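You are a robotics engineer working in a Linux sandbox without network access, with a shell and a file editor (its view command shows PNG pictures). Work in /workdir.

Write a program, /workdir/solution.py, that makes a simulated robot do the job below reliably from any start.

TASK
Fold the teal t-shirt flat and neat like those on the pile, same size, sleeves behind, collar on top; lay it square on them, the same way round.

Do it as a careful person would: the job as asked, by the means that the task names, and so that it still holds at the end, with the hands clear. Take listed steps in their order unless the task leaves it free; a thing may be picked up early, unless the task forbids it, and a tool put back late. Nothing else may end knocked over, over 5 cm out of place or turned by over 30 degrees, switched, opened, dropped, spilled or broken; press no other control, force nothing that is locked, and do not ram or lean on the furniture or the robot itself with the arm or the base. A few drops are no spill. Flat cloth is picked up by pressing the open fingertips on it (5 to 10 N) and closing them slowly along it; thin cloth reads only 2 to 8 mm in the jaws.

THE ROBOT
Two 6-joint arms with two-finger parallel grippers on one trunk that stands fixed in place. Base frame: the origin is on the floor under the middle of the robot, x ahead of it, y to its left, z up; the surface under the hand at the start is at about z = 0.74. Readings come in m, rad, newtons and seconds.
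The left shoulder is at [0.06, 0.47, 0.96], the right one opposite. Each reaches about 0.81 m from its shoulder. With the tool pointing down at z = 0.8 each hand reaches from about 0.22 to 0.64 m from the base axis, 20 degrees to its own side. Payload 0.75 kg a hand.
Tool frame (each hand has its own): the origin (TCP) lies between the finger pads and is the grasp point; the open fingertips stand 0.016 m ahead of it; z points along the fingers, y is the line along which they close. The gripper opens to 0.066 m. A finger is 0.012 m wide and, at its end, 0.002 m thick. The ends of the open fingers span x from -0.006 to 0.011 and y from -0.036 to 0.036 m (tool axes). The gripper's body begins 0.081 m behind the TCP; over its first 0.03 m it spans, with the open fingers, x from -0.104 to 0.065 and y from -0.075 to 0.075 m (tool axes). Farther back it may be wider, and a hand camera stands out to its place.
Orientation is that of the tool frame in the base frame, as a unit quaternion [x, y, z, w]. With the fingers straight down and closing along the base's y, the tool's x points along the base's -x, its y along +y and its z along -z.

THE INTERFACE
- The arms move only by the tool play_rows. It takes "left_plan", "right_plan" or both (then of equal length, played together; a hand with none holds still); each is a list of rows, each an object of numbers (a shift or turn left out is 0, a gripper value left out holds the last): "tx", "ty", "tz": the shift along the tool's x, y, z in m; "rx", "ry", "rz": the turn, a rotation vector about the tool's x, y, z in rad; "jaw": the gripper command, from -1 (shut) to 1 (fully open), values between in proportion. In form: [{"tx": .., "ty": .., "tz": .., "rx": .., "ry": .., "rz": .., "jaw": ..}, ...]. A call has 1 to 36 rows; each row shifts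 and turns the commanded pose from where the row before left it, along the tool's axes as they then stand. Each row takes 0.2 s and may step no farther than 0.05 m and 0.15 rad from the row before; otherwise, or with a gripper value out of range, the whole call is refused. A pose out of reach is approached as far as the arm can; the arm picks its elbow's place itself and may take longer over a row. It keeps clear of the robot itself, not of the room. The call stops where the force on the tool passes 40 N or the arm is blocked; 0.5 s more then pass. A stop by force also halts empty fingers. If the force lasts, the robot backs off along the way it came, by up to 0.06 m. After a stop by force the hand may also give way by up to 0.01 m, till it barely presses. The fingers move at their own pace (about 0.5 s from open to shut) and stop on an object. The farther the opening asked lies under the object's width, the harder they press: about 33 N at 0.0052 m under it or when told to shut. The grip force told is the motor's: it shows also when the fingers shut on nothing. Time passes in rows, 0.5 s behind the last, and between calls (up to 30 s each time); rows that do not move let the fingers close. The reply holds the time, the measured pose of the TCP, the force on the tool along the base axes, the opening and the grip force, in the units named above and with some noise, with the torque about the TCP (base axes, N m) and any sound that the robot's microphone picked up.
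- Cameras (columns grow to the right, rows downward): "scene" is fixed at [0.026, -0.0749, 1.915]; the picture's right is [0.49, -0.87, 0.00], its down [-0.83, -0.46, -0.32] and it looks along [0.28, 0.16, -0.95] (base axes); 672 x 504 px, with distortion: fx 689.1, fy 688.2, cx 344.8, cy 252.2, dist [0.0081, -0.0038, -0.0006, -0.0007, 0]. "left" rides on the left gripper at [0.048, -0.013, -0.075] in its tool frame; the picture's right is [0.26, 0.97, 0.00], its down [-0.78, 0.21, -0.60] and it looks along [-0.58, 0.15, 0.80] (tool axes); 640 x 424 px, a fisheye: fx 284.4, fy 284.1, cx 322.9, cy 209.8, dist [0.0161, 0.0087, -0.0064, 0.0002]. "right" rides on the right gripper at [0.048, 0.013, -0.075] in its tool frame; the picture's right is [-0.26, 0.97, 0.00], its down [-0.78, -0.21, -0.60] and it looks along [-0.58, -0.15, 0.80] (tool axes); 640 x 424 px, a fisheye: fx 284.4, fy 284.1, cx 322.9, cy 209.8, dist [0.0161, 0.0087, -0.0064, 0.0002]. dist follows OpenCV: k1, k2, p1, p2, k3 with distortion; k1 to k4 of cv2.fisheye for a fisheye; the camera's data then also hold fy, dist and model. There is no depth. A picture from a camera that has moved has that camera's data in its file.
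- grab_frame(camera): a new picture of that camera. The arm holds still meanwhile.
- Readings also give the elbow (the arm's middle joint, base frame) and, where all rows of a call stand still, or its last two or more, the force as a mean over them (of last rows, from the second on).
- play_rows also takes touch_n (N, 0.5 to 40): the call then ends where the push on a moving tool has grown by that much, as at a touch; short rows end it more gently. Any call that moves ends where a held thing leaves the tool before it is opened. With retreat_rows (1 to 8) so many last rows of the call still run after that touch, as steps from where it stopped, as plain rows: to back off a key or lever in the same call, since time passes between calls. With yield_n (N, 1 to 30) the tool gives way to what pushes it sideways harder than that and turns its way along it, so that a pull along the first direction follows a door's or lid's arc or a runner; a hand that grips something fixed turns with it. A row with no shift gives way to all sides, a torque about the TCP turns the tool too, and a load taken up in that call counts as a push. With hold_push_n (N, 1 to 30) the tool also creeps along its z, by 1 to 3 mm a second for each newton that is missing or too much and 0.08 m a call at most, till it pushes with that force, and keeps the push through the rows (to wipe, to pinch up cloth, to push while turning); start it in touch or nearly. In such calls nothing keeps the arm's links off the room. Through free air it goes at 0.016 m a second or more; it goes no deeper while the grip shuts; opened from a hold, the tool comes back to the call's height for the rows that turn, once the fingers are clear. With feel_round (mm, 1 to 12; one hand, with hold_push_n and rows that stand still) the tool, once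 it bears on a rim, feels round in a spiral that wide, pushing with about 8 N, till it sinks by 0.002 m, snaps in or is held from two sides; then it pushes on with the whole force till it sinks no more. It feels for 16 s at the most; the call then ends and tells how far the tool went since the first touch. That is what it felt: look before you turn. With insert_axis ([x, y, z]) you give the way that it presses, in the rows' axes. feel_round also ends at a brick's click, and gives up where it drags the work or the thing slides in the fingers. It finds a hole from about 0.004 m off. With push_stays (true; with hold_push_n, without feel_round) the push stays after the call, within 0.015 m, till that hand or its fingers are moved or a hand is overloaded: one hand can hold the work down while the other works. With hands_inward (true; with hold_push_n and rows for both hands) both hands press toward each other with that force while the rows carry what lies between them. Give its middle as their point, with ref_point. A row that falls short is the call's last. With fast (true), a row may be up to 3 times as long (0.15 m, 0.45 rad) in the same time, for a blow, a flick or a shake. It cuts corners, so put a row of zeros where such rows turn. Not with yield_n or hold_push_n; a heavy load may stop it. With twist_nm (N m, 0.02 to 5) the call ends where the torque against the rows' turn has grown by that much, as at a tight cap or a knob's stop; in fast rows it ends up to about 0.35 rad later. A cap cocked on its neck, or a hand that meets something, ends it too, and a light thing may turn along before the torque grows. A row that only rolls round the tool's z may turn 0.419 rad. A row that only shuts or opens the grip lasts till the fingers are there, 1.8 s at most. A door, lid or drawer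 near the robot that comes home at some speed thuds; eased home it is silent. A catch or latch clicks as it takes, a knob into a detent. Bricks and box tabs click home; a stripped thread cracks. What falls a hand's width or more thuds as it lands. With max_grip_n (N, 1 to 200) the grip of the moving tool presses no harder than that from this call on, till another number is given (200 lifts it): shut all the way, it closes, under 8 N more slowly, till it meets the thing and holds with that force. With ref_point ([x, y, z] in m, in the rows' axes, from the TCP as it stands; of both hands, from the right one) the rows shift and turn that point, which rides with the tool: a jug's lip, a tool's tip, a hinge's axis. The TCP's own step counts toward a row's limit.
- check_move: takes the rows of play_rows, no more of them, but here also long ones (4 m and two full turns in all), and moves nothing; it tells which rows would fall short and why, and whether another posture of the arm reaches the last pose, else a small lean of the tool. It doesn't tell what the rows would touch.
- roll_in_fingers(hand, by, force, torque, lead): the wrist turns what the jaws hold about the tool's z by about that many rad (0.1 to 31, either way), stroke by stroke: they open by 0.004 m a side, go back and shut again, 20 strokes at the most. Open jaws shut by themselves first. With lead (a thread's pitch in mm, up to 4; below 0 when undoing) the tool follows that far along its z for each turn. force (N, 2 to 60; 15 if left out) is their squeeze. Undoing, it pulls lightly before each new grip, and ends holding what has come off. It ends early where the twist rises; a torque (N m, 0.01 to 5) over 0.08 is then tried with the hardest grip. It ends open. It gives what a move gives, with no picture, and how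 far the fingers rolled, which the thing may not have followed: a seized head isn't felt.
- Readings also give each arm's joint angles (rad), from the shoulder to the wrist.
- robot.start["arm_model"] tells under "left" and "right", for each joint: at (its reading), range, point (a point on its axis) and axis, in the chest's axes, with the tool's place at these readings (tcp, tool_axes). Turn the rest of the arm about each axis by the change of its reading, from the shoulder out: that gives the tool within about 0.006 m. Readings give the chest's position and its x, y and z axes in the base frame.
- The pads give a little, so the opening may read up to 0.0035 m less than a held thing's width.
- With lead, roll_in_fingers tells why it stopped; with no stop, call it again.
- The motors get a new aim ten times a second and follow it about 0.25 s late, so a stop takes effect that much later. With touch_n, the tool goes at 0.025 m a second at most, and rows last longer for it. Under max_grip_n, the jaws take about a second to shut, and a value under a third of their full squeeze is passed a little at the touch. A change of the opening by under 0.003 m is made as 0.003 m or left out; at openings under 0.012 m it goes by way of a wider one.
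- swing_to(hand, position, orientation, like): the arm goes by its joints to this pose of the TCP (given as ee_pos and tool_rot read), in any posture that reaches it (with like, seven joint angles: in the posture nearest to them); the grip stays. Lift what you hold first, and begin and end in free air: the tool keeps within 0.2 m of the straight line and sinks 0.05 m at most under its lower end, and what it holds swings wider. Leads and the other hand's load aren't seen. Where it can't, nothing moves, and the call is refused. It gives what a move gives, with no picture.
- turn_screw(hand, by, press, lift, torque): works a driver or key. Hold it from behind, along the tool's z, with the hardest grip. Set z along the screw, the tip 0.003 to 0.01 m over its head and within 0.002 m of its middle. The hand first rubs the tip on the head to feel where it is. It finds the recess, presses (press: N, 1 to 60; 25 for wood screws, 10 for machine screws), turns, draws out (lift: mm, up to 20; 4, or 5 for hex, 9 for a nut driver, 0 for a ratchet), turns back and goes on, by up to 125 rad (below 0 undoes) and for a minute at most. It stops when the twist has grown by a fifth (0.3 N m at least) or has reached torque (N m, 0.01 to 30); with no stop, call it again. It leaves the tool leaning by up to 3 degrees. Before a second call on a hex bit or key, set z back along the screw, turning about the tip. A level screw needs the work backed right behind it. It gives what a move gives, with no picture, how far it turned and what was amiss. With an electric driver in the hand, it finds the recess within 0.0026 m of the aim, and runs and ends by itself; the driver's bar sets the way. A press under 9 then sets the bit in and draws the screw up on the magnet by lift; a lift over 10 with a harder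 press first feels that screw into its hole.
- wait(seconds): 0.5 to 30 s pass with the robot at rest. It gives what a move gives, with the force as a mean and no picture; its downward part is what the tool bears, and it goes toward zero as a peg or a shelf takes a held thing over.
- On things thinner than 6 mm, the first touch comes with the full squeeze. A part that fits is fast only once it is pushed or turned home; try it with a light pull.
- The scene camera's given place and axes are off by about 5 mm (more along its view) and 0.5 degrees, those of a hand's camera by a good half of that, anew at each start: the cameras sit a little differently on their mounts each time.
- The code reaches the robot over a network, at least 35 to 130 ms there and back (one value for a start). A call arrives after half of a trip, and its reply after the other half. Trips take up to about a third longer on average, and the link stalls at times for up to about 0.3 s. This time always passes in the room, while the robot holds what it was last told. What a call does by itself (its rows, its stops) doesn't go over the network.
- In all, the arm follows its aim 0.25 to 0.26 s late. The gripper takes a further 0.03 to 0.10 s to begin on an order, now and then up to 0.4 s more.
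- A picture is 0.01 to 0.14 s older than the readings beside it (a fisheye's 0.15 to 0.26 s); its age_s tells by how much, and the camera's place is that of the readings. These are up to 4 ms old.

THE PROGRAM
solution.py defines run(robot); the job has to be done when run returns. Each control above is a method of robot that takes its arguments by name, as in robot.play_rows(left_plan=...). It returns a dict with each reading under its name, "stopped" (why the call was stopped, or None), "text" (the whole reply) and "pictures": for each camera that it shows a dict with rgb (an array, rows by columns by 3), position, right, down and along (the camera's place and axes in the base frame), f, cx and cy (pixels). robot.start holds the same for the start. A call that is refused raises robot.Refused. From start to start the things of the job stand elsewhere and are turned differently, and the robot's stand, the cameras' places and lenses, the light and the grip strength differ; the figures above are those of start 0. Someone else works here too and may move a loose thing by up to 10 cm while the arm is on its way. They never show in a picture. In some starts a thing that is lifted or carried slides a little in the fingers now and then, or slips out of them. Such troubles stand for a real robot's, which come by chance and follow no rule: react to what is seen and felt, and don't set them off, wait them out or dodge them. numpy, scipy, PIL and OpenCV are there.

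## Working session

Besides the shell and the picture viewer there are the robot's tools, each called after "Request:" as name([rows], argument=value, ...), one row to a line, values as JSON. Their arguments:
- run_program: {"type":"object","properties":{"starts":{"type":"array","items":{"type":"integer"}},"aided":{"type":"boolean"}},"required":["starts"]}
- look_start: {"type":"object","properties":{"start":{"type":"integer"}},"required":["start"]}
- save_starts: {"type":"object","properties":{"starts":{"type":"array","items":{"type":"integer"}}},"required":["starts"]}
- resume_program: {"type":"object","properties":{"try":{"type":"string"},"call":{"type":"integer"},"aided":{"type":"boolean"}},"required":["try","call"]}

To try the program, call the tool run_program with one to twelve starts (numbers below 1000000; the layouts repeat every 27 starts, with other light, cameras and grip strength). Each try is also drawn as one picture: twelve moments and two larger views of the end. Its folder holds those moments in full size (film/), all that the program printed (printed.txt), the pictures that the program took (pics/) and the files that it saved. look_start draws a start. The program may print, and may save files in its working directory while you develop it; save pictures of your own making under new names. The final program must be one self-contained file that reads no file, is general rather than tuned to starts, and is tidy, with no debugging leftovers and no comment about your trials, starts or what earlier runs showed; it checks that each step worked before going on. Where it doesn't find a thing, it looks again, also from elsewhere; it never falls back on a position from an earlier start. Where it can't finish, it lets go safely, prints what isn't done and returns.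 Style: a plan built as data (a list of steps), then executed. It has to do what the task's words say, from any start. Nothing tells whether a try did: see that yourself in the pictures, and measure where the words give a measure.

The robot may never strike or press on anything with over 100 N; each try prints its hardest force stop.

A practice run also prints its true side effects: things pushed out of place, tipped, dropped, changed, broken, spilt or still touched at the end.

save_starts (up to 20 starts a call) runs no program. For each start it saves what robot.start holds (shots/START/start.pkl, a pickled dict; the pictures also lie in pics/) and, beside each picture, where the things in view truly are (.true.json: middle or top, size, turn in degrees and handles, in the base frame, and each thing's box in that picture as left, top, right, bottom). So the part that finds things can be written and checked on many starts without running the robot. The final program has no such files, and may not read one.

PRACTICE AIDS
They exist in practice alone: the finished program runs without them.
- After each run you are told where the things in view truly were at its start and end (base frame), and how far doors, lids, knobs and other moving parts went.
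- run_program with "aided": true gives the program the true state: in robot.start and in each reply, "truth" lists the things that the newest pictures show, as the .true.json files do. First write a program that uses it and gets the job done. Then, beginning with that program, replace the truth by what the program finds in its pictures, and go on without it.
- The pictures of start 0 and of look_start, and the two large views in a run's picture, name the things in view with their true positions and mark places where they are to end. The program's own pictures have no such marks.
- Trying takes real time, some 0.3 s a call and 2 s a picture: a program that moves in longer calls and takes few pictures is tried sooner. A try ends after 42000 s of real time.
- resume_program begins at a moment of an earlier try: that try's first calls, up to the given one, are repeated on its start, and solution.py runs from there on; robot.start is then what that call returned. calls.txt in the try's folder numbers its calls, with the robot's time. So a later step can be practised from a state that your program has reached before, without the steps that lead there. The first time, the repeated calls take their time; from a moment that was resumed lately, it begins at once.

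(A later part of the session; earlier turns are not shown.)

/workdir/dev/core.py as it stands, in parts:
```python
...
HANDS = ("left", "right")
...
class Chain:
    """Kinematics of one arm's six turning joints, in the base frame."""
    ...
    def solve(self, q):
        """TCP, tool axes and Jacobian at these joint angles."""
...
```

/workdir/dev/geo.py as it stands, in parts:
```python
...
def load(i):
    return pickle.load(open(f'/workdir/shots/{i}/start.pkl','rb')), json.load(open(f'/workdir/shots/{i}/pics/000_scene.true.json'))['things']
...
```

View /workdir/pics/m.png

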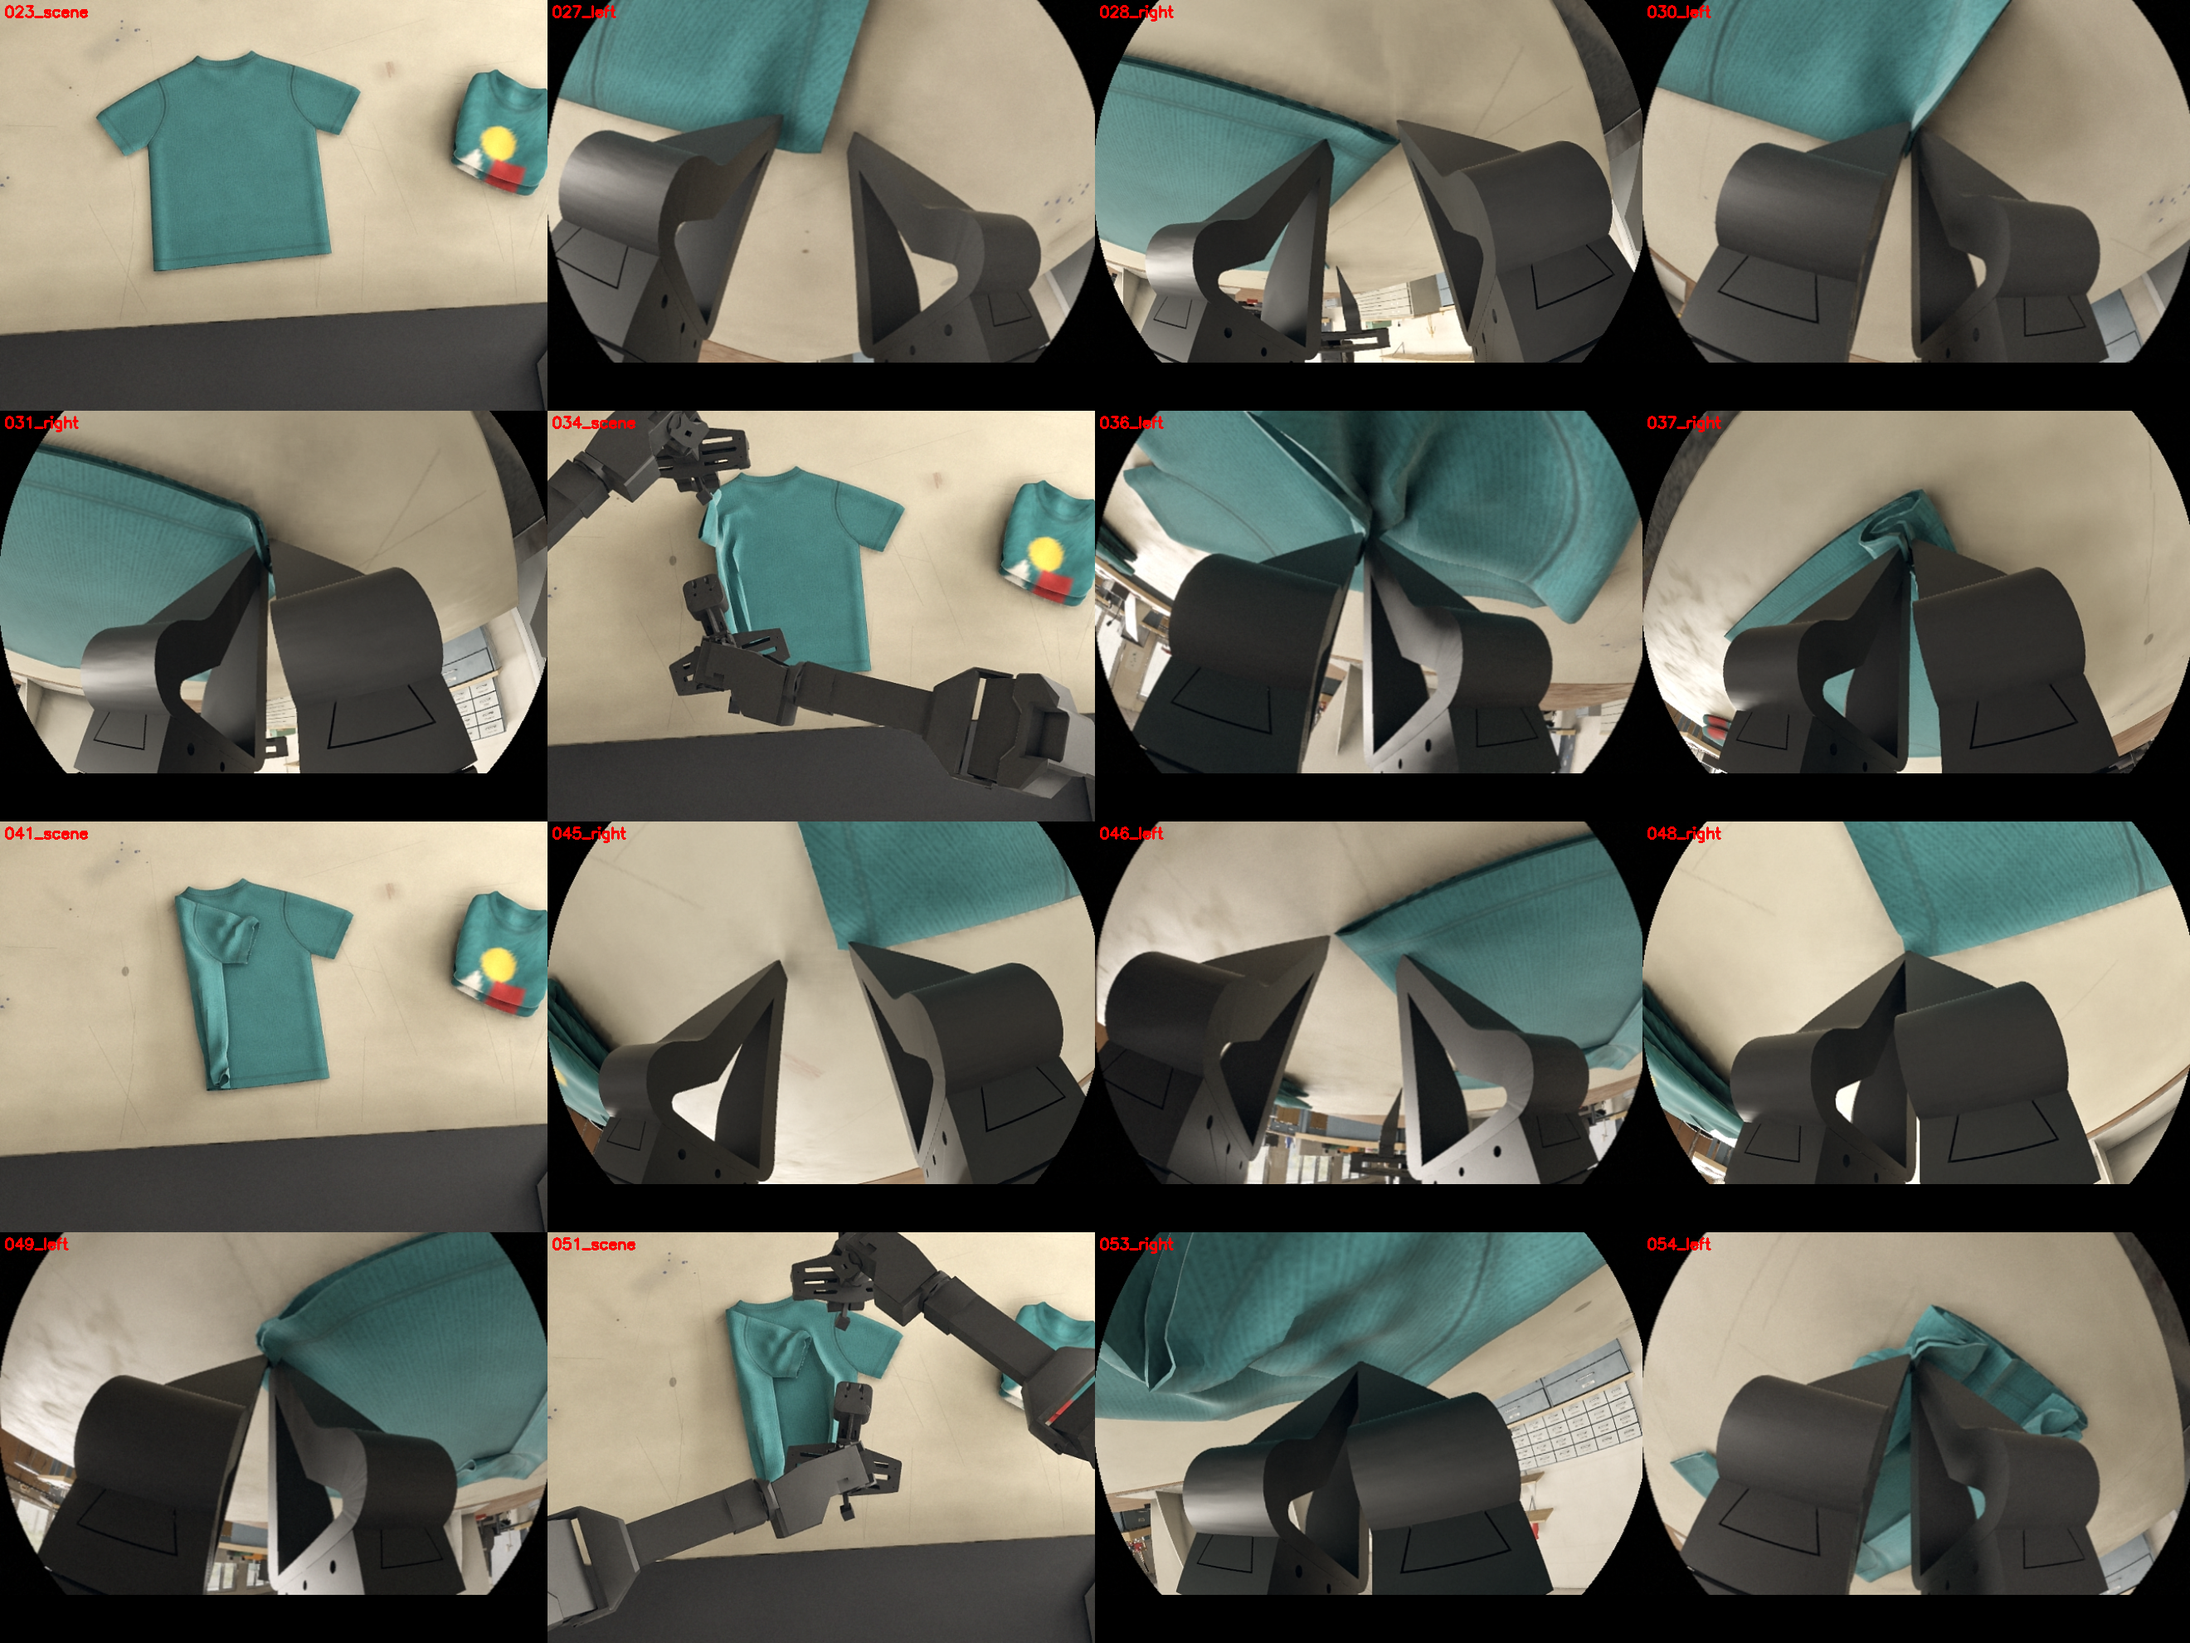

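```bash
cd /workdir/dev; cat > fric.py <<'EOF'
from core import *
import pickle,glob,sys
from geo import load
np.set_printoptions(precision=3, suppress=True, linewidth=200)
rows=[]
for st in (21,48,102,156):
    s,_=load(st); log=pickle.load(open(f'../runs/008_start{st}/log.pkl','rb'))
    for h in HANDS:
        ch=Chain(s['arm_model'][h],np.array([0,0,0.96])); prev=np.array(s[h+'_joint angles'])[Chain.USED]
        for e in log:
            if h not in e['aim'] or e['short']: continue
            r=e['r']; q=np.array(r[h+'_joint angles'])[Chain.USED]; p,R,J=ch.solve(q)
            tau=J.T@np.r_[r[h+'_contact_force'],r[h+'_ft_torque']]
            rows.append((e['tag'],e['aim'][h]-q,tau,q-prev,np.linalg.norm(p-r[h+'_ee_pos']),q,h)); prev=q
            if st==21 and h=='left': print(f"{e['tag']:8s}",'err',np.degrees(rows[-1][1]).round(2),'tau',tau.round(2),'dq',np.degrees(rows[-1][3]).round(0))
E=np.array([r[1] for r in rows]);T=np.array([r[2] for r in rows]); print('fk err',max(r[4] for r in rows))
for j in range(6):
    c=np.polyfit(T[:,j],E[:,j],1); print(j,'Kp',-1/c[0],'bias deg',np.degrees(c[1]),'res deg',np.degrees(np.std(E[:,j]-np.polyval(c,T[:,j]))),'std',np.degrees(E[:,j].std()))
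EOF
python3 fric.py
```

```text
survey   err [ 0.22 -0.48  0.12 -0.8  -0.14  0.57] tau [ 0.12 -0.01 -1.17  0.02 -0.66 -0.03] dq [-47. -36.  58.   1. -23. -47.]
survey   err [ 0.05  0.82 -1.   -0.14  0.35  0.28] tau [-0.23  0.42  1.71 -0.07  1.07 -0.02] dq [ 52.  32. -49.  -1.  16.  52.]
survey   err [ 0.04  0.59 -0.82 -0.33  0.34 -0.22] tau [0.1  0.64 1.96 0.04 1.26 0.01] dq [ -23.   10.   -3.    0.   -8. -112.]
survey   err [-0.14  0.05  0.4   0.2  -0.68  0.23] tau [ 0.16 -0.61 -1.41  0.08 -0.65 -0.03] dq [ 20.  -3.  23.  14. -43.  24.]
survey   err [ 0.06  0.62 -0.84 -0.79  0.13  0.48] tau [-0.39  0.15  1.61  0.03  0.88  0.02] dq [-14.   5.  -7. -26.  -4.  51.]
survey   err [ 0.57 -0.37  0.12 -0.97  0.26  0.97] tau [-0.06 -0.06 -1.13 -0.09 -0.82 -0.  ] dq [-36. -45.  36.  12.  39. -15.]
survey   err [ 0.57 -0.37  0.07 -1.09  0.15  0.97] tau [ 0.12 -0.17 -1.2   0.03 -0.77 -0.01] dq [0. 0. 0. 0. 0. 0.]
survey   err [ 0.57 -0.25  0.07 -1.09  0.15  0.97] tau [ 0.24  0.03 -0.97  0.11 -0.75 -0.05] dq [ 0. -0.  0.  0.  0.  0.]
survey   err [ 0.57 -0.25 -0.05 -1.09  0.15  0.97] tau [ 0.28  0.1  -0.78  0.16 -0.68 -0.  ] dq [0. 0. 0. 0. 0. 0.]
survey   err [ 0.63 -0.25 -0.05 -1.09  0.15  0.97] tau [-0.01  0.15 -0.7  -0.06 -0.61 -0.02] dq [-0.  0.  0.  0.  0.  0.]
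over     err [ 0.09  0.22 -0.26  0.49 -0.33 -0.03] tau [-0.09  0.25  1.23 -0.1   0.92 -0.01] dq [ 21.  61. -53.   1.  -8.  58.]
down     err [ 0.09  0.95 -0.17  0.37 -0.42  0.08] tau [-0.15 -3.14  0.12 -0.05  1.33 -0.05] dq [ 0.  1. -0.  0. -2. -0.]
close    err [ 0.46  1.01 -0.34  0.49 -0.07  0.22] tau [-0.37 -3.14  0.02 -0.05  1.21 -0.01] dq [ 0.  2. -4. -0.  2.  1.]
arc1     err [ 0.02  0.45 -1.11  0.66 -0.27 -0.45] tau [-0.22  1.25  2.32 -0.06  1.84  0.07] dq [ 10.   2. -23.  -0.  15. -21.]
arc2     err [ 0.25  0.36  0.13  0.95 -0.75 -0.67] tau [-0.14 -1.27 -0.71  0.04 -0.13  0.03] dq [  7.   9.   5.   1. -39. -27.]
open     err [ 0.14  0.25 -0.38  0.95  0.22 -0.27] tau [ 0.42 -2.28 -1.36  0.09 -0.32  0.  ] dq [ 0.  0.  1.  0. -1. -0.]
up       err [-0.46  0.    0.12  0.1   0.1  -0.38] tau [-0.03 -0.13 -1.49  0.04 -1.   -0.01] dq [-38. -76.  74.  -0.  33.  -7.]
over     err [-0.07 -0.25 -0.74  0.86 -0.43  0.02] tau [-0.72  0.12  1.35 -0.07  1.24  0.02] dq [ 66.  74. -73. -14. -17.  31.]
down     err [-0.07  0.94 -0.12  1.07 -0.23  0.2 ] tau [-0.26 -6.95 -2.01 -0.38  1.1  -0.03] dq [ 0.  1. -1. -1. -2.  0.]
close    err [-0.63  0.35  0.81  1.74 -0.03 -0.74] tau [ 0.66 -8.42 -6.51 -0.34 -2.48  0.02] dq [-1. -1.  3. -1. -2.  0.]
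arc1     err [-0.16 -1.71 -0.76  1.16  0.38  0.23] tau [ 0.23  0.37 -2.1  -0.1  -2.33 -0.02] dq [-2. -1. -5.  5. 21. 25.]
arc2     err [-0.27 -0.3  -0.54  1.18  0.39 -0.11] tau [ 0.53 -3.9  -3.37  0.17 -1.23 -0.03] dq [-5. -3.  8. 10. -2. 25.]
open     err [-0.27 -0.3  -0.54  1.18  0.05 -0.34] tau [-0.16 -0.98 -0.13 -0.12  0.37 -0.09] dq [0. 0. 0. 0. 0. 0.]
up       err [-0.18 -0.34 -0.68  0.22  0.21 -0.43] tau [ 0.04  0.44  0.16 -0.04 -0.32 -0.02] dq [-59. -70.  69.   1.   1. -82.]
fk err 0.0012422123038893426
0 Kp 162.290849059036 bias deg 0.09345156910586641 res deg 0.3039934806977021 std 0.3206564399902412
1 Kp 339.7403571551759 bias deg 0.005625519497679578 res deg 0.5756585547378253 std 0.6704224150783298
2 Kp 267.4404042460445 bias deg -0.42790218508780375 res deg 0.634750514484543 std 0.7212407770964027
3 Kp 54.127409840583844 bias deg 0.05552209712812054 res deg 0.6850720740612763 std 0.6954783882265154
4 Kp 942.4081703881915 bias deg 0.0549724632183276 res deg 0.4526043172802155 std 0.4567798941920459
5 Kp 32.021049784399644 bias deg 0.04987394288751542 res deg 0.4383417339113147 std 0.4422665829856531
```

```bash
cd /workdir/dev; wc -l *.py; cat core.py
```

```text
    5 build.py
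   19 calib.py
   49 calib2.py
   28 calib3.py
  200 core.py
   47 devlib.py
   26 e1.py
   20 e2.py
   13 e3.py
   60 e4.py
   18 fric.py
   73 geo.py
   64 lib0.py
   11 mont.py
  208 rig.py
  841 total
import numpy as np
import cv2
from scipy.optimize import least_squares
from scipy.spatial.transform import Rotation

HANDS = ("left", "right")
SIDE = {"left": 1.0, "right": -1.0}
TABLE = 0.74            # height of the table top
CLOTH = TABLE + 0.003   # height of the edge of a flat garment
TIP = 0.016             # the fingertips stand this far ahead of the TCP
FULL_OPENING = 0.066

# Half the outline of the open t-shirt: (from the hem toward the collar, sideways).
HALF_OUTLINE = [(0.0, 0.135), (0.207, 0.1355), (0.192, 0.174), (0.263, 0.217), (0.323, 0.113),
                (0.348, 0.057), (0.357, 0.046), (0.347, 0.027), (0.3435, 0.0)]
SHIRT = np.array(HALF_OUTLINE + [(u, -v) for u, v in HALF_OUTLINE[-2::-1]])


# ---------------------------------------------------------------- geometry

def turn(vector):
    """Rotation matrix of a rotation vector."""
    return cv2.Rodrigues(np.asarray(vector, float))[0]


def turn_of(matrix):
    """Rotation vector of a rotation matrix."""
    return Rotation.from_matrix(matrix).as_rotvec()


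def unit(angle):
    return np.array([np.cos(angle), np.sin(angle)])


class Frame:
    """A place on the table: u runs along the heading, v to its left."""

    def __init__(self, x, y, heading):
        self.origin, self.heading = np.array([x, y], float), float(heading)
        self.axes = np.array([unit(heading), unit(heading + np.pi / 2)])

    def to_base(self, points):
        return self.origin + np.asarray(points, float) @ self.axes

    def to_own(self, points):
        return (np.asarray(points, float) - self.origin) @ self.axes.T

    def numbers(self):
        return np.r_[self.origin, self.heading]


def outside_by(polygon, points):
    """Signed distance of points from a clockwise polygon, positive outside."""
    sides = np.roll(polygon, -1, 0) - polygon
    rel = points[:, None] - polygon
    along = np.clip((rel * sides).sum(-1) / (sides * sides).sum(-1), 0, 1)
    off = rel - along[..., None] * sides
    nearest = (off * off).sum(-1).argmin(1)
    off, side = off[np.arange(len(points)), nearest], sides[nearest]
    return np.linalg.norm(off, axis=1) * np.sign(side[:, 0] * off[:, 1] - side[:, 1] * off[:, 0])


# ---------------------------------------------------------------- arms

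class Chain:
    """Kinematics of one arm's six turning joints, in the base frame."""
    USED = [0, 1, 3, 4, 5, 6]

    def __init__(self, model, chest):
        self.at = np.array(model["at"])[self.USED]
        self.range = np.array(model["range"])[self.USED]
        self.points = np.array(model["point"])[self.USED] + chest
        axes = np.array(model["axis"])[self.USED]
        self.axes = axes / np.linalg.norm(axes, axis=1, keepdims=True)
        self.tcp = np.array(model["tcp"]) + chest
        self.tool = Rotation.from_matrix(np.array(model["tool_axes"]).T).as_matrix()
        self.shoulder = self.points[1]

    def solve(self, q):
        """TCP, tool axes and Jacobian at these joint angles."""
        rot, shift, axes, points = np.eye(3), np.zeros(3), [], []
        for axis, point, angle in zip(self.axes, self.points, q - self.at):
            axes.append(rot @ axis)
            points.append(rot @ point + shift)
            rot = rot @ turn(axis * angle)
            shift = points[-1] - rot @ point
        tcp, axes = rot @ self.tcp + shift, np.array(axes)
        return tcp, rot @ self.tool, np.hstack([np.cross(axes, tcp - np.array(points)), axes]).T

    def forward(self, q):
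        return self.solve(q)[:2]

    def inverse(self, position, axes, q):
        """Joint angles near q for a pose, or None."""
        q = np.array(q, float)
        for _ in range(30):
            tcp, rot, jacobian = self.solve(q)
            error = np.r_[position - tcp, turn_of(axes @ rot.T)]
            if np.abs(error).max() < 1e-4:
                return q
            step = np.linalg.solve(jacobian.T @ jacobian + 1e-6 * np.eye(6), jacobian.T @ error)
            q += step * min(1.0, 0.4 / np.abs(step).max())
        return None


# ---------------------------------------------------------------- cameras

class View:
    """One picture with the place and axes (rows: right, down, along) of its camera."""

    def __init__(self, name, picture, joints=None):
        self.name, self.joints, self.rgb = name, joints, np.asarray(picture["rgb"])
        self.position = np.array(picture["position"], float)
        self.axes = Rotation.from_matrix([picture[k] for k in ("right", "down", "along")]).as_matrix()
        self.told = (self.position, self.axes)
        self.focal = np.array([picture["f"], picture.get("fy", picture["f"])])
        self.centre = np.array([picture["cx"], picture["cy"]])
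        self.dist = np.array(picture.get("dist", np.zeros(5)), float)
        self.fisheye = picture.get("model") == "fisheye"

    def _bend(self, angle):
        k, a2 = self.dist, angle * angle
        return 1 + a2 * (k[0] + a2 * (k[1] + a2 * (k[2] + a2 * k[3])))

    def _distort(self, xy):
        k, x, y = self.dist, xy[..., 0], xy[..., 1]
        r2 = x * x + y * y
        gain = 1 + r2 * (k[0] + r2 * (k[1] + r2 * k[4]))
        return np.stack([x * gain + 2 * k[2] * x * y + k[3] * (r2 + 2 * x * x),
                         y * gain + k[2] * (r2 + 2 * y * y) + 2 * k[3] * x * y], -1)

    def pixels(self, points):
        own = (np.asarray(points, float) - self.position) @ self.axes.T
        if self.fisheye:
            radius = np.linalg.norm(own[..., :2], axis=-1, keepdims=True) + 1e-9
            angle = np.minimum(np.arctan2(radius, own[..., 2:]), 1.6)
            flat = own[..., :2] * angle * self._bend(angle) / radius
        else:
            flat = self._distort(np.clip(own[..., :2] / np.maximum(own[..., 2:], 1e-3), -1.5, 1.5))
        return flat * self.focal + self.centre

    def rays(self, pixels):
        """Unit rays of pixels, in the camera's own axes."""
        seen = (np.asarray(pixels, float) - self.centre) / self.focal
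        if self.fisheye:
            radius = np.linalg.norm(seen, axis=-1, keepdims=True) + 1e-9
            angle = radius
            for _ in range(5):
                angle = radius / self._bend(angle)
            return np.concatenate([seen / radius * np.sin(angle), np.cos(angle)], -1)
        flat = seen
        for _ in range(5):
            flat = flat + seen - self._distort(flat)
        rays = np.concatenate([flat, np.ones_like(flat[..., :1])], -1)
        return rays / np.linalg.norm(rays, axis=-1, keepdims=True)


def meet_level(position, axes, rays, height):
    """Where a camera's rays meet a level plane, and how far off that is."""
    rays = rays @ axes
    reach = (height - position[2]) / np.minimum(rays[..., 2], -0.05)
    return position[:2] + reach[..., None] * rays[..., :2], reach


def classify(rgb):
    """Masks of the teal cloth and of the pale table top, and the picture's teal-ness."""
    smooth = cv2.GaussianBlur(rgb.astype(np.float32), (0, 0), 0.8)
    red, green, blue = smooth.transpose(2, 0, 1)
    tealness = (green + blue) / 2 - red
    cloth = (np.minimum(green, blue) - red > 0.14 * (np.maximum(green, blue) + 25)) & (blue < 1.3 * green)
    cloth = cv2.morphologyEx(cloth.astype(np.uint8), cv2.MORPH_OPEN, np.ones((3, 3))) > 0
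    level = np.median(green[cloth]) if cloth.any() else 120.0
    table = ~cloth & (green > 0.92 * level) & (blue > 0.55 * red) & (green > 0.75 * red)
    return cloth, table, tealness


def cloth_edges(view, spacing=4):
    """Pixels (to a fraction) where teal cloth borders on bare table."""
    cloth, table, tealness = classify(view.rgb)
    found = [np.zeros((0, 2))]
    steps = np.arange(-4.0, 7.1, 0.5)
    for contour in cv2.findContours(cloth.astype(np.uint8), cv2.RETR_LIST, cv2.CHAIN_APPROX_NONE)[0]:
        line = contour[:, 0].astype(np.float32)
        if len(line) < 60:
            continue
        ahead = np.roll(line, -4, 0) - np.roll(line, 4, 0)
        normal = np.c_[-ahead[:, 1], ahead[:, 0]] / (np.linalg.norm(ahead, axis=1, keepdims=True) + 1e-6)
        line, normal = line[::spacing], normal[::spacing]
        probes = (line[:, None] + steps[:, None] * normal[:, None]).astype(np.float32)

        def sample(image):
            return cv2.remap(image.astype(np.float32), probes[..., 0], probes[..., 1], cv2.INTER_LINEAR)

        profile = sample(tealness)
        middle = (profile[:, :3].mean(1) + profile[:, 15:18].mean(1)) / 2
        offset = steps[0] - 0.25 + 0.5 * np.clip(
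            0.5 + (profile[:, :17] - middle[:, None]) / 12, 0, 1).sum(1)
        good = (sample(table)[:, -6:].min(1) > 0.5) & (sample(cloth)[:, :3].min(1) > 0.5)
        found.append((line + offset[:, None] * normal)[good])
    return np.vstack(found)
```

```bash
cd /workdir/dev; cat rig.py; cat devlib.py; cat e4.py; cat build.py
```

```text
# ---------------------------------------------------------------- moving

class Trouble(Exception):
    """A step did not work out."""


X, Y, Z, HEADING, TILT, ROLL, OPENING = range(7)
DOWN = np.diag([-1.0, 1.0, -1.0])
DEG = np.pi / 180


def pose(xy, height, heading=0.0, tilt=0.0, roll=0.0, opening=FULL_OPENING):
    """A hand's pose: the point between the fingertips, its height over the table, the heading
    (square to the closing line), the fingers' tilt toward it, their roll to its left, the opening."""
    return np.array([xy[0], xy[1], TABLE + height, heading, tilt, roll, opening], float)


def changed(p, **parts):
    p = p.copy()
    for name, value in parts.items():
        if name == "xy":
            p[:2] = value
        elif name == "height":
            p[Z] = TABLE + value
        else:
            p[{"heading": HEADING, "tilt": TILT, "roll": ROLL, "opening": OPENING}[name]] = value
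    return p


def tool_axes(p):
    return turn([0, 0, p[HEADING]]) @ turn([0, -p[TILT], 0]) @ turn([p[ROLL], 0, 0]) @ DOWN


class Rig:
    """The robot, commanded in true poses: its joint and camera errors are allowed for."""

    def __init__(self, robot):
        self.robot, self.reading = robot, robot.start
        chest = np.array(robot.start["chest position"], float)
        self.chain = {h: Chain(robot.start["arm_model"][h], chest) for h in HANDS}
        self.errors = {"left": np.zeros(12), "right": np.zeros(12), "scene": np.zeros(6)}
        self.mount, self.aim, self.aim_joints, self.at = {}, {}, {}, {}
        for hand in HANDS:
            view = View(hand, robot.start["pictures"][hand])
            tcp, axes = self.read_pose(hand)
            self.mount[hand] = (axes.T @ (view.position - tcp), view.axes @ axes)
            self.at[hand] = pose((0, 0), 0)
            self.take_stock(hand)

    def read_pose(self, hand):
        return (np.array(self.reading[hand + "_ee_pos"], float),
                Rotation.from_quat(self.reading[hand + "_tool_rot"]).as_matrix())

    def joints(self, hand):
        q = np.array(self.reading[hand + "_joint angles"], float)[Chain.USED]
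        return q

    def measured(self, hand):
        """The hand's true pose now."""
        tcp, axes = self.chain[hand].forward(self.joints(hand) + self.errors[hand][:6])
        heading, tilt, roll = Rotation.from_matrix(axes @ DOWN).as_euler("ZYX")
        heading += 2 * np.pi * np.round((self.at[hand][HEADING] - heading) / (2 * np.pi))
        return np.r_[tcp + TIP * axes[:, 2], heading, -tilt, roll, self.reading[hand + "_gripper_width"]]

    def take_stock(self, hand):
        """Go on from where the hand is, after a move that was cut short."""
        self.aim[hand], self.aim_joints[hand] = self.read_pose(hand), self.joints(hand)
        self.at[hand] = changed(self.measured(hand), opening=self.at[hand][OPENING])

    def spare_reach(self, hand, p):
        """How much farther out from the shoulder the wrist could go."""
        wrist = p[:3] - 0.216 * tool_axes(p)[:, 2] - self.chain[hand].shoulder
        out, up = np.hypot(wrist[0], wrist[1]), wrist[2]
        if up < 0.094:
            return 0.302 + np.sqrt(max(0.09 - (up - 0.047) ** 2, 0)) - out
        return np.sqrt(max(0.606 ** 2 - up * up, 0)) - out

    def leaned(self, hand, p, level=False, spare=0.025):
        """The pose with the fingers leaned just enough to reach it; level keeps both tips level."""
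        away = p[:2] - self.chain[hand].shoulder[:2]
        bearing = np.arctan2(away[1], away[0]) - p[HEADING]
        way = np.array([np.sign(np.cos(bearing)), 0.0]) if level else unit(bearing)
        tries = [changed(p, tilt=p[TILT] + lean * way[0], roll=p[ROLL] + lean * way[1])
                 for lean in np.arange(0, 49, 1.5) * DEG]
        return max(tries, key=lambda t: min(self.spare_reach(hand, t), spare))

    def rows(self, hand, poses):
        chain, offset = self.chain[hand], self.errors[hand][:6]
        (tcp, axes), q, rows = self.aim[hand], self.aim_joints[hand] + offset, []
        for p in poses:
            goal = tool_axes(p)
            q = chain.inverse(p[:3] - TIP * goal[:, 2], goal, q)
            if q is None:
                raise Trouble(f"the {hand} hand cannot reach {np.round(p[:3], 2)}")
            next_tcp, next_axes = chain.forward(q - offset)
            step = np.r_[axes.T @ (next_tcp - tcp), turn_of(axes.T @ next_axes),
                         np.clip(2 * p[OPENING] / FULL_OPENING - 1, -1, 1)]
            rows.append(dict(zip(("tx", "ty", "tz", "rx", "ry", "rz", "jaw"), step.tolist())))
            tcp, axes = next_tcp, next_axes
        return rows, (tcp, axes), q - offset

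    def play(self, paths, **options):
        """Play lists of poses, one row each; tells whether all rows ran in full."""
        count = max(len(path) for path in paths.values())
        for first in range(0, count, 36):
            parts = {h: (list(path) + [path[-1]] * count)[first:min(first + 36, count)]
                     for h, path in paths.items()}
            made = {h: self.rows(h, part) for h, part in parts.items()}
            self.reading = self.robot.play_rows(**{h + "_plan": m[0] for h, m in made.items()}, **options)
            for hand, (_, aim, joints) in made.items():
                self.aim[hand], self.aim_joints[hand], self.at[hand] = aim, joints, parts[hand][-1]
            short = self.reading["stopped"] or "out of reach" in self.reading["text"]
            self.note(list(made), short)  # DEV
            if short:
                for hand in made:
                    self.take_stock(hand)
                return False
        return True

    def through(self, goals, speed=0.15, spin=0.6):
        """Rows along straight legs through each hand's goal poses, the hands keeping in step."""
        goals = {h: np.atleast_2d(g) for h, g in goals.items()}
        paths = {h: [self.at[h]] for h in goals}
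        for leg in range(max(len(g) for g in goals.values())):
            steps = {h: g[min(leg, len(g) - 1)] - paths[h][-1] for h, g in goals.items()}
            seconds = max(max(np.linalg.norm(s[:3]) / speed, np.linalg.norm(s[3:6]) / spin)
                          for s in steps.values())
            count = max(1, int(np.ceil(seconds / 0.2 - 0.05)))
            for hand, step in steps.items():
                start = paths[hand][-1]
                paths[hand] += [start + step * k / count for k in range(1, count + 1)]
        return {h: path[1:] for h, path in paths.items()}

    def move(self, goals, speed=0.15, spin=0.6, **options):
        return self.play(self.through(goals, speed, spin), **options)

    def place(self, view, errors=None):
        """The true place and axes of a picture's camera."""
        errors = self.errors[view.name] if errors is None else errors
        if view.name == "scene":
            return view.told[0] + errors[3:], view.told[1] @ turn(errors[:3])
        tcp, axes = self.chain[view.name].forward(view.joints + errors[:6])
        spot, look = self.mount[view.name]
        return tcp + axes @ (spot + errors[9:]), look @ turn(errors[6:9]) @ axes.T

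    def look(self, camera):
        view = View(camera, self.robot.grab_frame(camera=camera)["pictures"][camera])
        if camera != "scene":
            spot, look = self.mount[camera]
            axes = view.axes.T @ look
            view.joints = self.chain[camera].inverse(view.position - axes @ spot, axes, self.joints(camera))
        view.position, view.axes = self.place(view)
        self.keep(view)  # DEV
        return view

    def parked(self, hand):
        return pose((0.32, 0.44 * SIDE[hand]), 0.20)


# ---------------------------------------------------------------- finding the open shirt

ERROR_SIZES = {"scene": np.r_[[0.4 * DEG] * 3, 0.004, 0.004, 0.008],
               "left": np.r_[np.array([1.5, 1, 1, 4, 3, 4, 0.3, 0.3, 0.3]) * DEG, [0.003] * 3]}
ERROR_SIZES["right"] = ERROR_SIZES["left"]


def edge_points(views, height=CLOTH):
    return np.vstack([meet_level(v.position, v.axes, v.rays(cloth_edges(v)), height)[0] for v in views])


def fit_outline(outline, points, guesses):
    """The place at which an outline best runs through the points, and how many it then meets."""
    best = None
    for numbers in guesses:
        for width in (0.02, 0.004):
            numbers = least_squares(lambda n: outside_by(outline, Frame(*n).to_own(points)), numbers,
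                                    loss="cauchy", f_scale=width, x_scale=[1, 1, 5], max_nfev=12).x
        met = int((np.abs(outside_by(outline, Frame(*numbers).to_own(points))) < 0.005).sum())
        if best is None or met > best[1]:
            best = (Frame(*numbers), met)
    return best


def calibrate(rig, views, shirt):
    """Fit the joint and camera errors, and the shirt's place, to pictures of the open shirt."""
    names = ("scene", "left", "right")
    cuts = np.cumsum([len(ERROR_SIZES[n]) for n in names])
    sizes = np.concatenate([ERROR_SIZES[n] for n in names] + [[1.0] * 3])
    rays = [v.rays(cloth_edges(v, 6)) for v in views]

    def misses(x, chosen):
        errors, frame = dict(zip(names, np.split(x, cuts))), Frame(*x[-3:])
        hits = [meet_level(*rig.place(v, errors[v.name]), r, CLOTH) for v, r in zip(views, chosen)]
        noise = np.concatenate([0.002 + reach / v.focal[0] for v, (_, reach) in zip(views, hits)])
        return outside_by(SHIRT, frame.to_own(np.vstack([points for points, _ in hits]))), noise

    x = np.concatenate([rig.errors[n] for n in names] + [shirt.numbers()])
    for gate in (0.05, 0.025, 0.012, 0.007):
        near = np.split(np.abs(misses(x, rays)[0]) < gate, np.cumsum([len(r) for r in rays])[:-1])
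        chosen = [r[n] for r, n in zip(rays, near)]
        x = least_squares(lambda x: np.r_[np.divide(*misses(x, chosen)), 2 * (x / sizes)[:-3]], x,
                          loss="soft_l1", x_scale=np.minimum(sizes, 0.05), max_nfev=4).x
    rig.errors.update(zip(names, np.split(x, cuts)))
    for hand in HANDS:
        rig.take_stock(hand)
    return Frame(*x[-3:]), np.median(np.abs(misses(x, chosen)[0]))

import time, pickle, os
np.set_printoptions(precision=3, suppress=True, linewidth=220)
T0=time.time(); LOG=[]; TAG=['']; NP=[0]
def _note(s,hands,short):
    L=s.reading
    LOG.append(dict(tag=TAG[0],short=bool(short),r={k:v for k,v in L.items() if k not in('pictures','text')},aim={h:s.aim_joints[h].copy() for h in hands},at={h:s.at[h].copy() for h in hands},err={h:s.errors[h].copy() for h in HANDS}))
    for h in hands:
        m=s.measured(h); d=m-s.at[h]
        print(f"{TAG[0]:10s} t={L['clock']:.0f}/{time.time()-T0:.0f} {h[0]} xy={m[:2]} h={(m[2]-TABLE)*1000:.1f} a={np.degrees(m[3:6]).round(0)} d={(d[:3]*1000).round(1)} F={L[h+'_contact_force']} w={m[6]*1000:.1f} g={L[h+'_grip_force']:.0f}")
    extra=[l for l in L['text'].split('\n') if not l.startswith(('left_','right_','clock','chest','pictures','truth','left joints','right joints','stops so'))]
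    if extra: print('     |',' | '.join(extra)[:400])
def _keep(s,view):
    NP[0]+=1; view.tag=TAG[0]
    pickle.dump(view.__dict__,open(f'v{NP[0]:03d}_{TAG[0]}_{view.name}.pkl','wb'))
Rig.note=_note; Rig.keep=_keep
def tag(t): TAG[0]=t
def truth(rig,name=''):
    r=rig.robot.grab_frame(camera='scene')
    v=View('scene',r['pictures']['scene']); v.position,v.axes=rig.place(v); tag(name); rig.keep(v)
    for t in r.get('truth',[]):
        if t['name']=='teal t-shirt':
            print('   TRUTH',name,{k:v for k,v in t.items() if k not in('box','name','corners')}); return t
def which(robot):
    p=np.array(robot.start['pictures']['scene']['position'])
    return min(STARTS,key=lambda i:np.linalg.norm(p-STARTS[i]))
def finish():
    pickle.dump(LOG,open('log.pkl','wb'))
def survey(rig):
    tag('survey')
    rig.move({h:rig.parked(h) for h in HANDS},0.2)
    views=[rig.look('scene')]
    pts=edge_points(views)
    shirt,met=fit_outline(SHIRT,pts,[(0.26,y,a) for y in(-0.1,0.0,0.12) for a in (-0.2,0.2)])
    print('shirt',shirt.numbers(),met,len(pts))
    y=shirt.to_base((0.18,0))[1]
    for lead in HANDS:
        other='left' if lead=='right' else 'right'; g=SIDE[lead]
        for xy,hh,hd,t in (((0.30,y*0.5+g*0.08),0.24,0,0),((0.46,y*0.5+g*0.18),0.17,-90,0),((0.33,y*0.4+g*0.02),0.10,-75,25),((0.50,y*0.5+g*0.10),0.10,-30,30)):
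            rig.move({lead:rig.leaned(lead,pose(xy,hh,g*hd*DEG,t*DEG)),other:rig.parked(other)},0.2,0.7)
            views.append(rig.look(lead))
    rig.move({h:rig.parked(h) for h in HANDS},0.2,0.7)
    t0=time.process_time()
    shirt,miss=calibrate(rig,views,shirt)
    print('calibrated',shirt.numbers(),miss,'cpu %.1f'%(time.process_time()-t0))
    for n,e in rig.errors.items(): print(n,np.degrees(e[:-3]).round(1),(e[-3:]*1000).round(1))
    return shirt

def pinch(rig,spots,w0,depth=0.008,still_inner=True,pics=True):
    """spots: hand -> (inner fingertip xy, outward direction angle, heading)"""
    goal={}
    for h,(inner,out,hd) in spots.items():
        goal[h]=rig.leaned(h,pose(inner+unit(out)*w0/2,0,hd,opening=w0),level=True)
    tag('over')
    rig.move({h:[changed(p,height=0.07),changed(p,height=0.012)] for h,p in goal.items()},0.2)
    tag('down')
    rig.move({h:changed(p,height=-depth) for h,p in goal.items()},0.035)
    if pics:
        for h in goal: rig.look(h)
    tag('close')
    paths={}
    for h,(inner,out,hd) in spots.items():
        a=rig.at[h]; b=changed(a,xy=inner+unit(out)*(0.002 if still_inner else w0/2-0.001),opening=0)
        paths[h]=[a+(b-a)*k/6 for k in range(1,7)]
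    rig.play(paths)
    if pics:
        for h in goal: rig.look(h)
def arc(rig,shirt,grips,vf,k=0.8,end_h=0.008,pics=True):
    """grips: hand -> (u, v, heading at end)"""
    N=12; paths={}
    for h,(u,v,hd) in grips.items():
        s=np.sign(v); L=abs(v)-vf; a=rig.at[h]; paths[h]=[]
        for i in range(1,N+1):
            f=i/N; ph=np.pi*f
            p=pose(shirt.to_base((u,s*(vf+L*np.cos(ph)))),k*L*np.sin(ph)+end_h*min(1,3*f),a[HEADING]+(hd-a[HEADING])*f,a[TILT]*(1-f),opening=0)
            paths[h].append(rig.leaned(h,p))
    tag('arc1'); rig.move({h:p[:6] for h,p in paths.items()},0.12)
    if pics: truth(rig,'arc1')
    tag('arc2'); rig.move({h:p[6:] for h,p in paths.items()},0.12)
    if pics:
        for h in grips: rig.look(h)
    tag('open')
    op={h:changed(rig.at[h],opening=0.02) for h in grips}
    rig.play({h:[p,p] for h,p in op.items()})
    tag('up')
    rig.move({h:[rig.leaned(h,changed(p,height=0.06)),changed(rig.parked(h),opening=0.02)] for h,p in op.items()},0.2)
def run(robot):
    st=which(robot); rig=Rig(robot); shirt=survey(rig); truth(rig,'start')
    A=shirt.heading; w0=0.03
    def sleeve(h,ins):
        g=SIDE[h]; out=g*121*DEG; uv=np.array([0.2545,g*0.212])-unit(out)*ins
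        return (shirt.to_base(uv),A+out,A+g*31*DEG),(uv[0],uv[1],A-g*31*DEG)
    def hem(g,ins,diag):
        out=g*(135 if diag else 90)*DEG; uv=(np.array([0,g*0.135]) if diag else np.array([0.012,g*0.135]))-unit(out)*(ins+0.003*diag)
        return (shirt.to_base(uv),A+out,A+g*45*DEG*diag),(uv[0],uv[1],A-g*20*DEG*diag)
    ins={21:0.02,48:0.033,102:0.02,156:0.033}[st]
    if st in (21,48):
        for h,o in (('left','right'),('right','left')):
            s,sg=sleeve(h,ins); c,cg=hem(SIDE[h],ins,True)
            pinch(rig,{h:s,o:c},w0); arc(rig,shirt,{h:sg,o:cg},0.081); truth(rig,'flap')
    else:
        q={h:hem(SIDE[h],ins,False) for h in HANDS}
        for h in HANDS:
            pinch(rig,{h:q[h][0]},w0); arc(rig,shirt,{h:q[h][1]},0.081); truth(rig,'hem')
            s,sg=sleeve(h,ins); pinch(rig,{h:s},w0); arc(rig,shirt,{h:sg},0.081); truth(rig,'flap')
            break
    finish()
import sys,glob,pickle,os
st={}
for d in glob.glob('/workdir/shots/*'):
    st[int(os.path.basename(d))]=[round(float(x),4) for x in pickle.load(open(d+'/start.pkl','rb'))['pictures']['scene']['position']]
open('/workdir/solution.py','w').write(''.join(open('/workdir/dev/'+f).read() for f in sys.argv[1:])+f'\nSTARTS={st}\n')
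```

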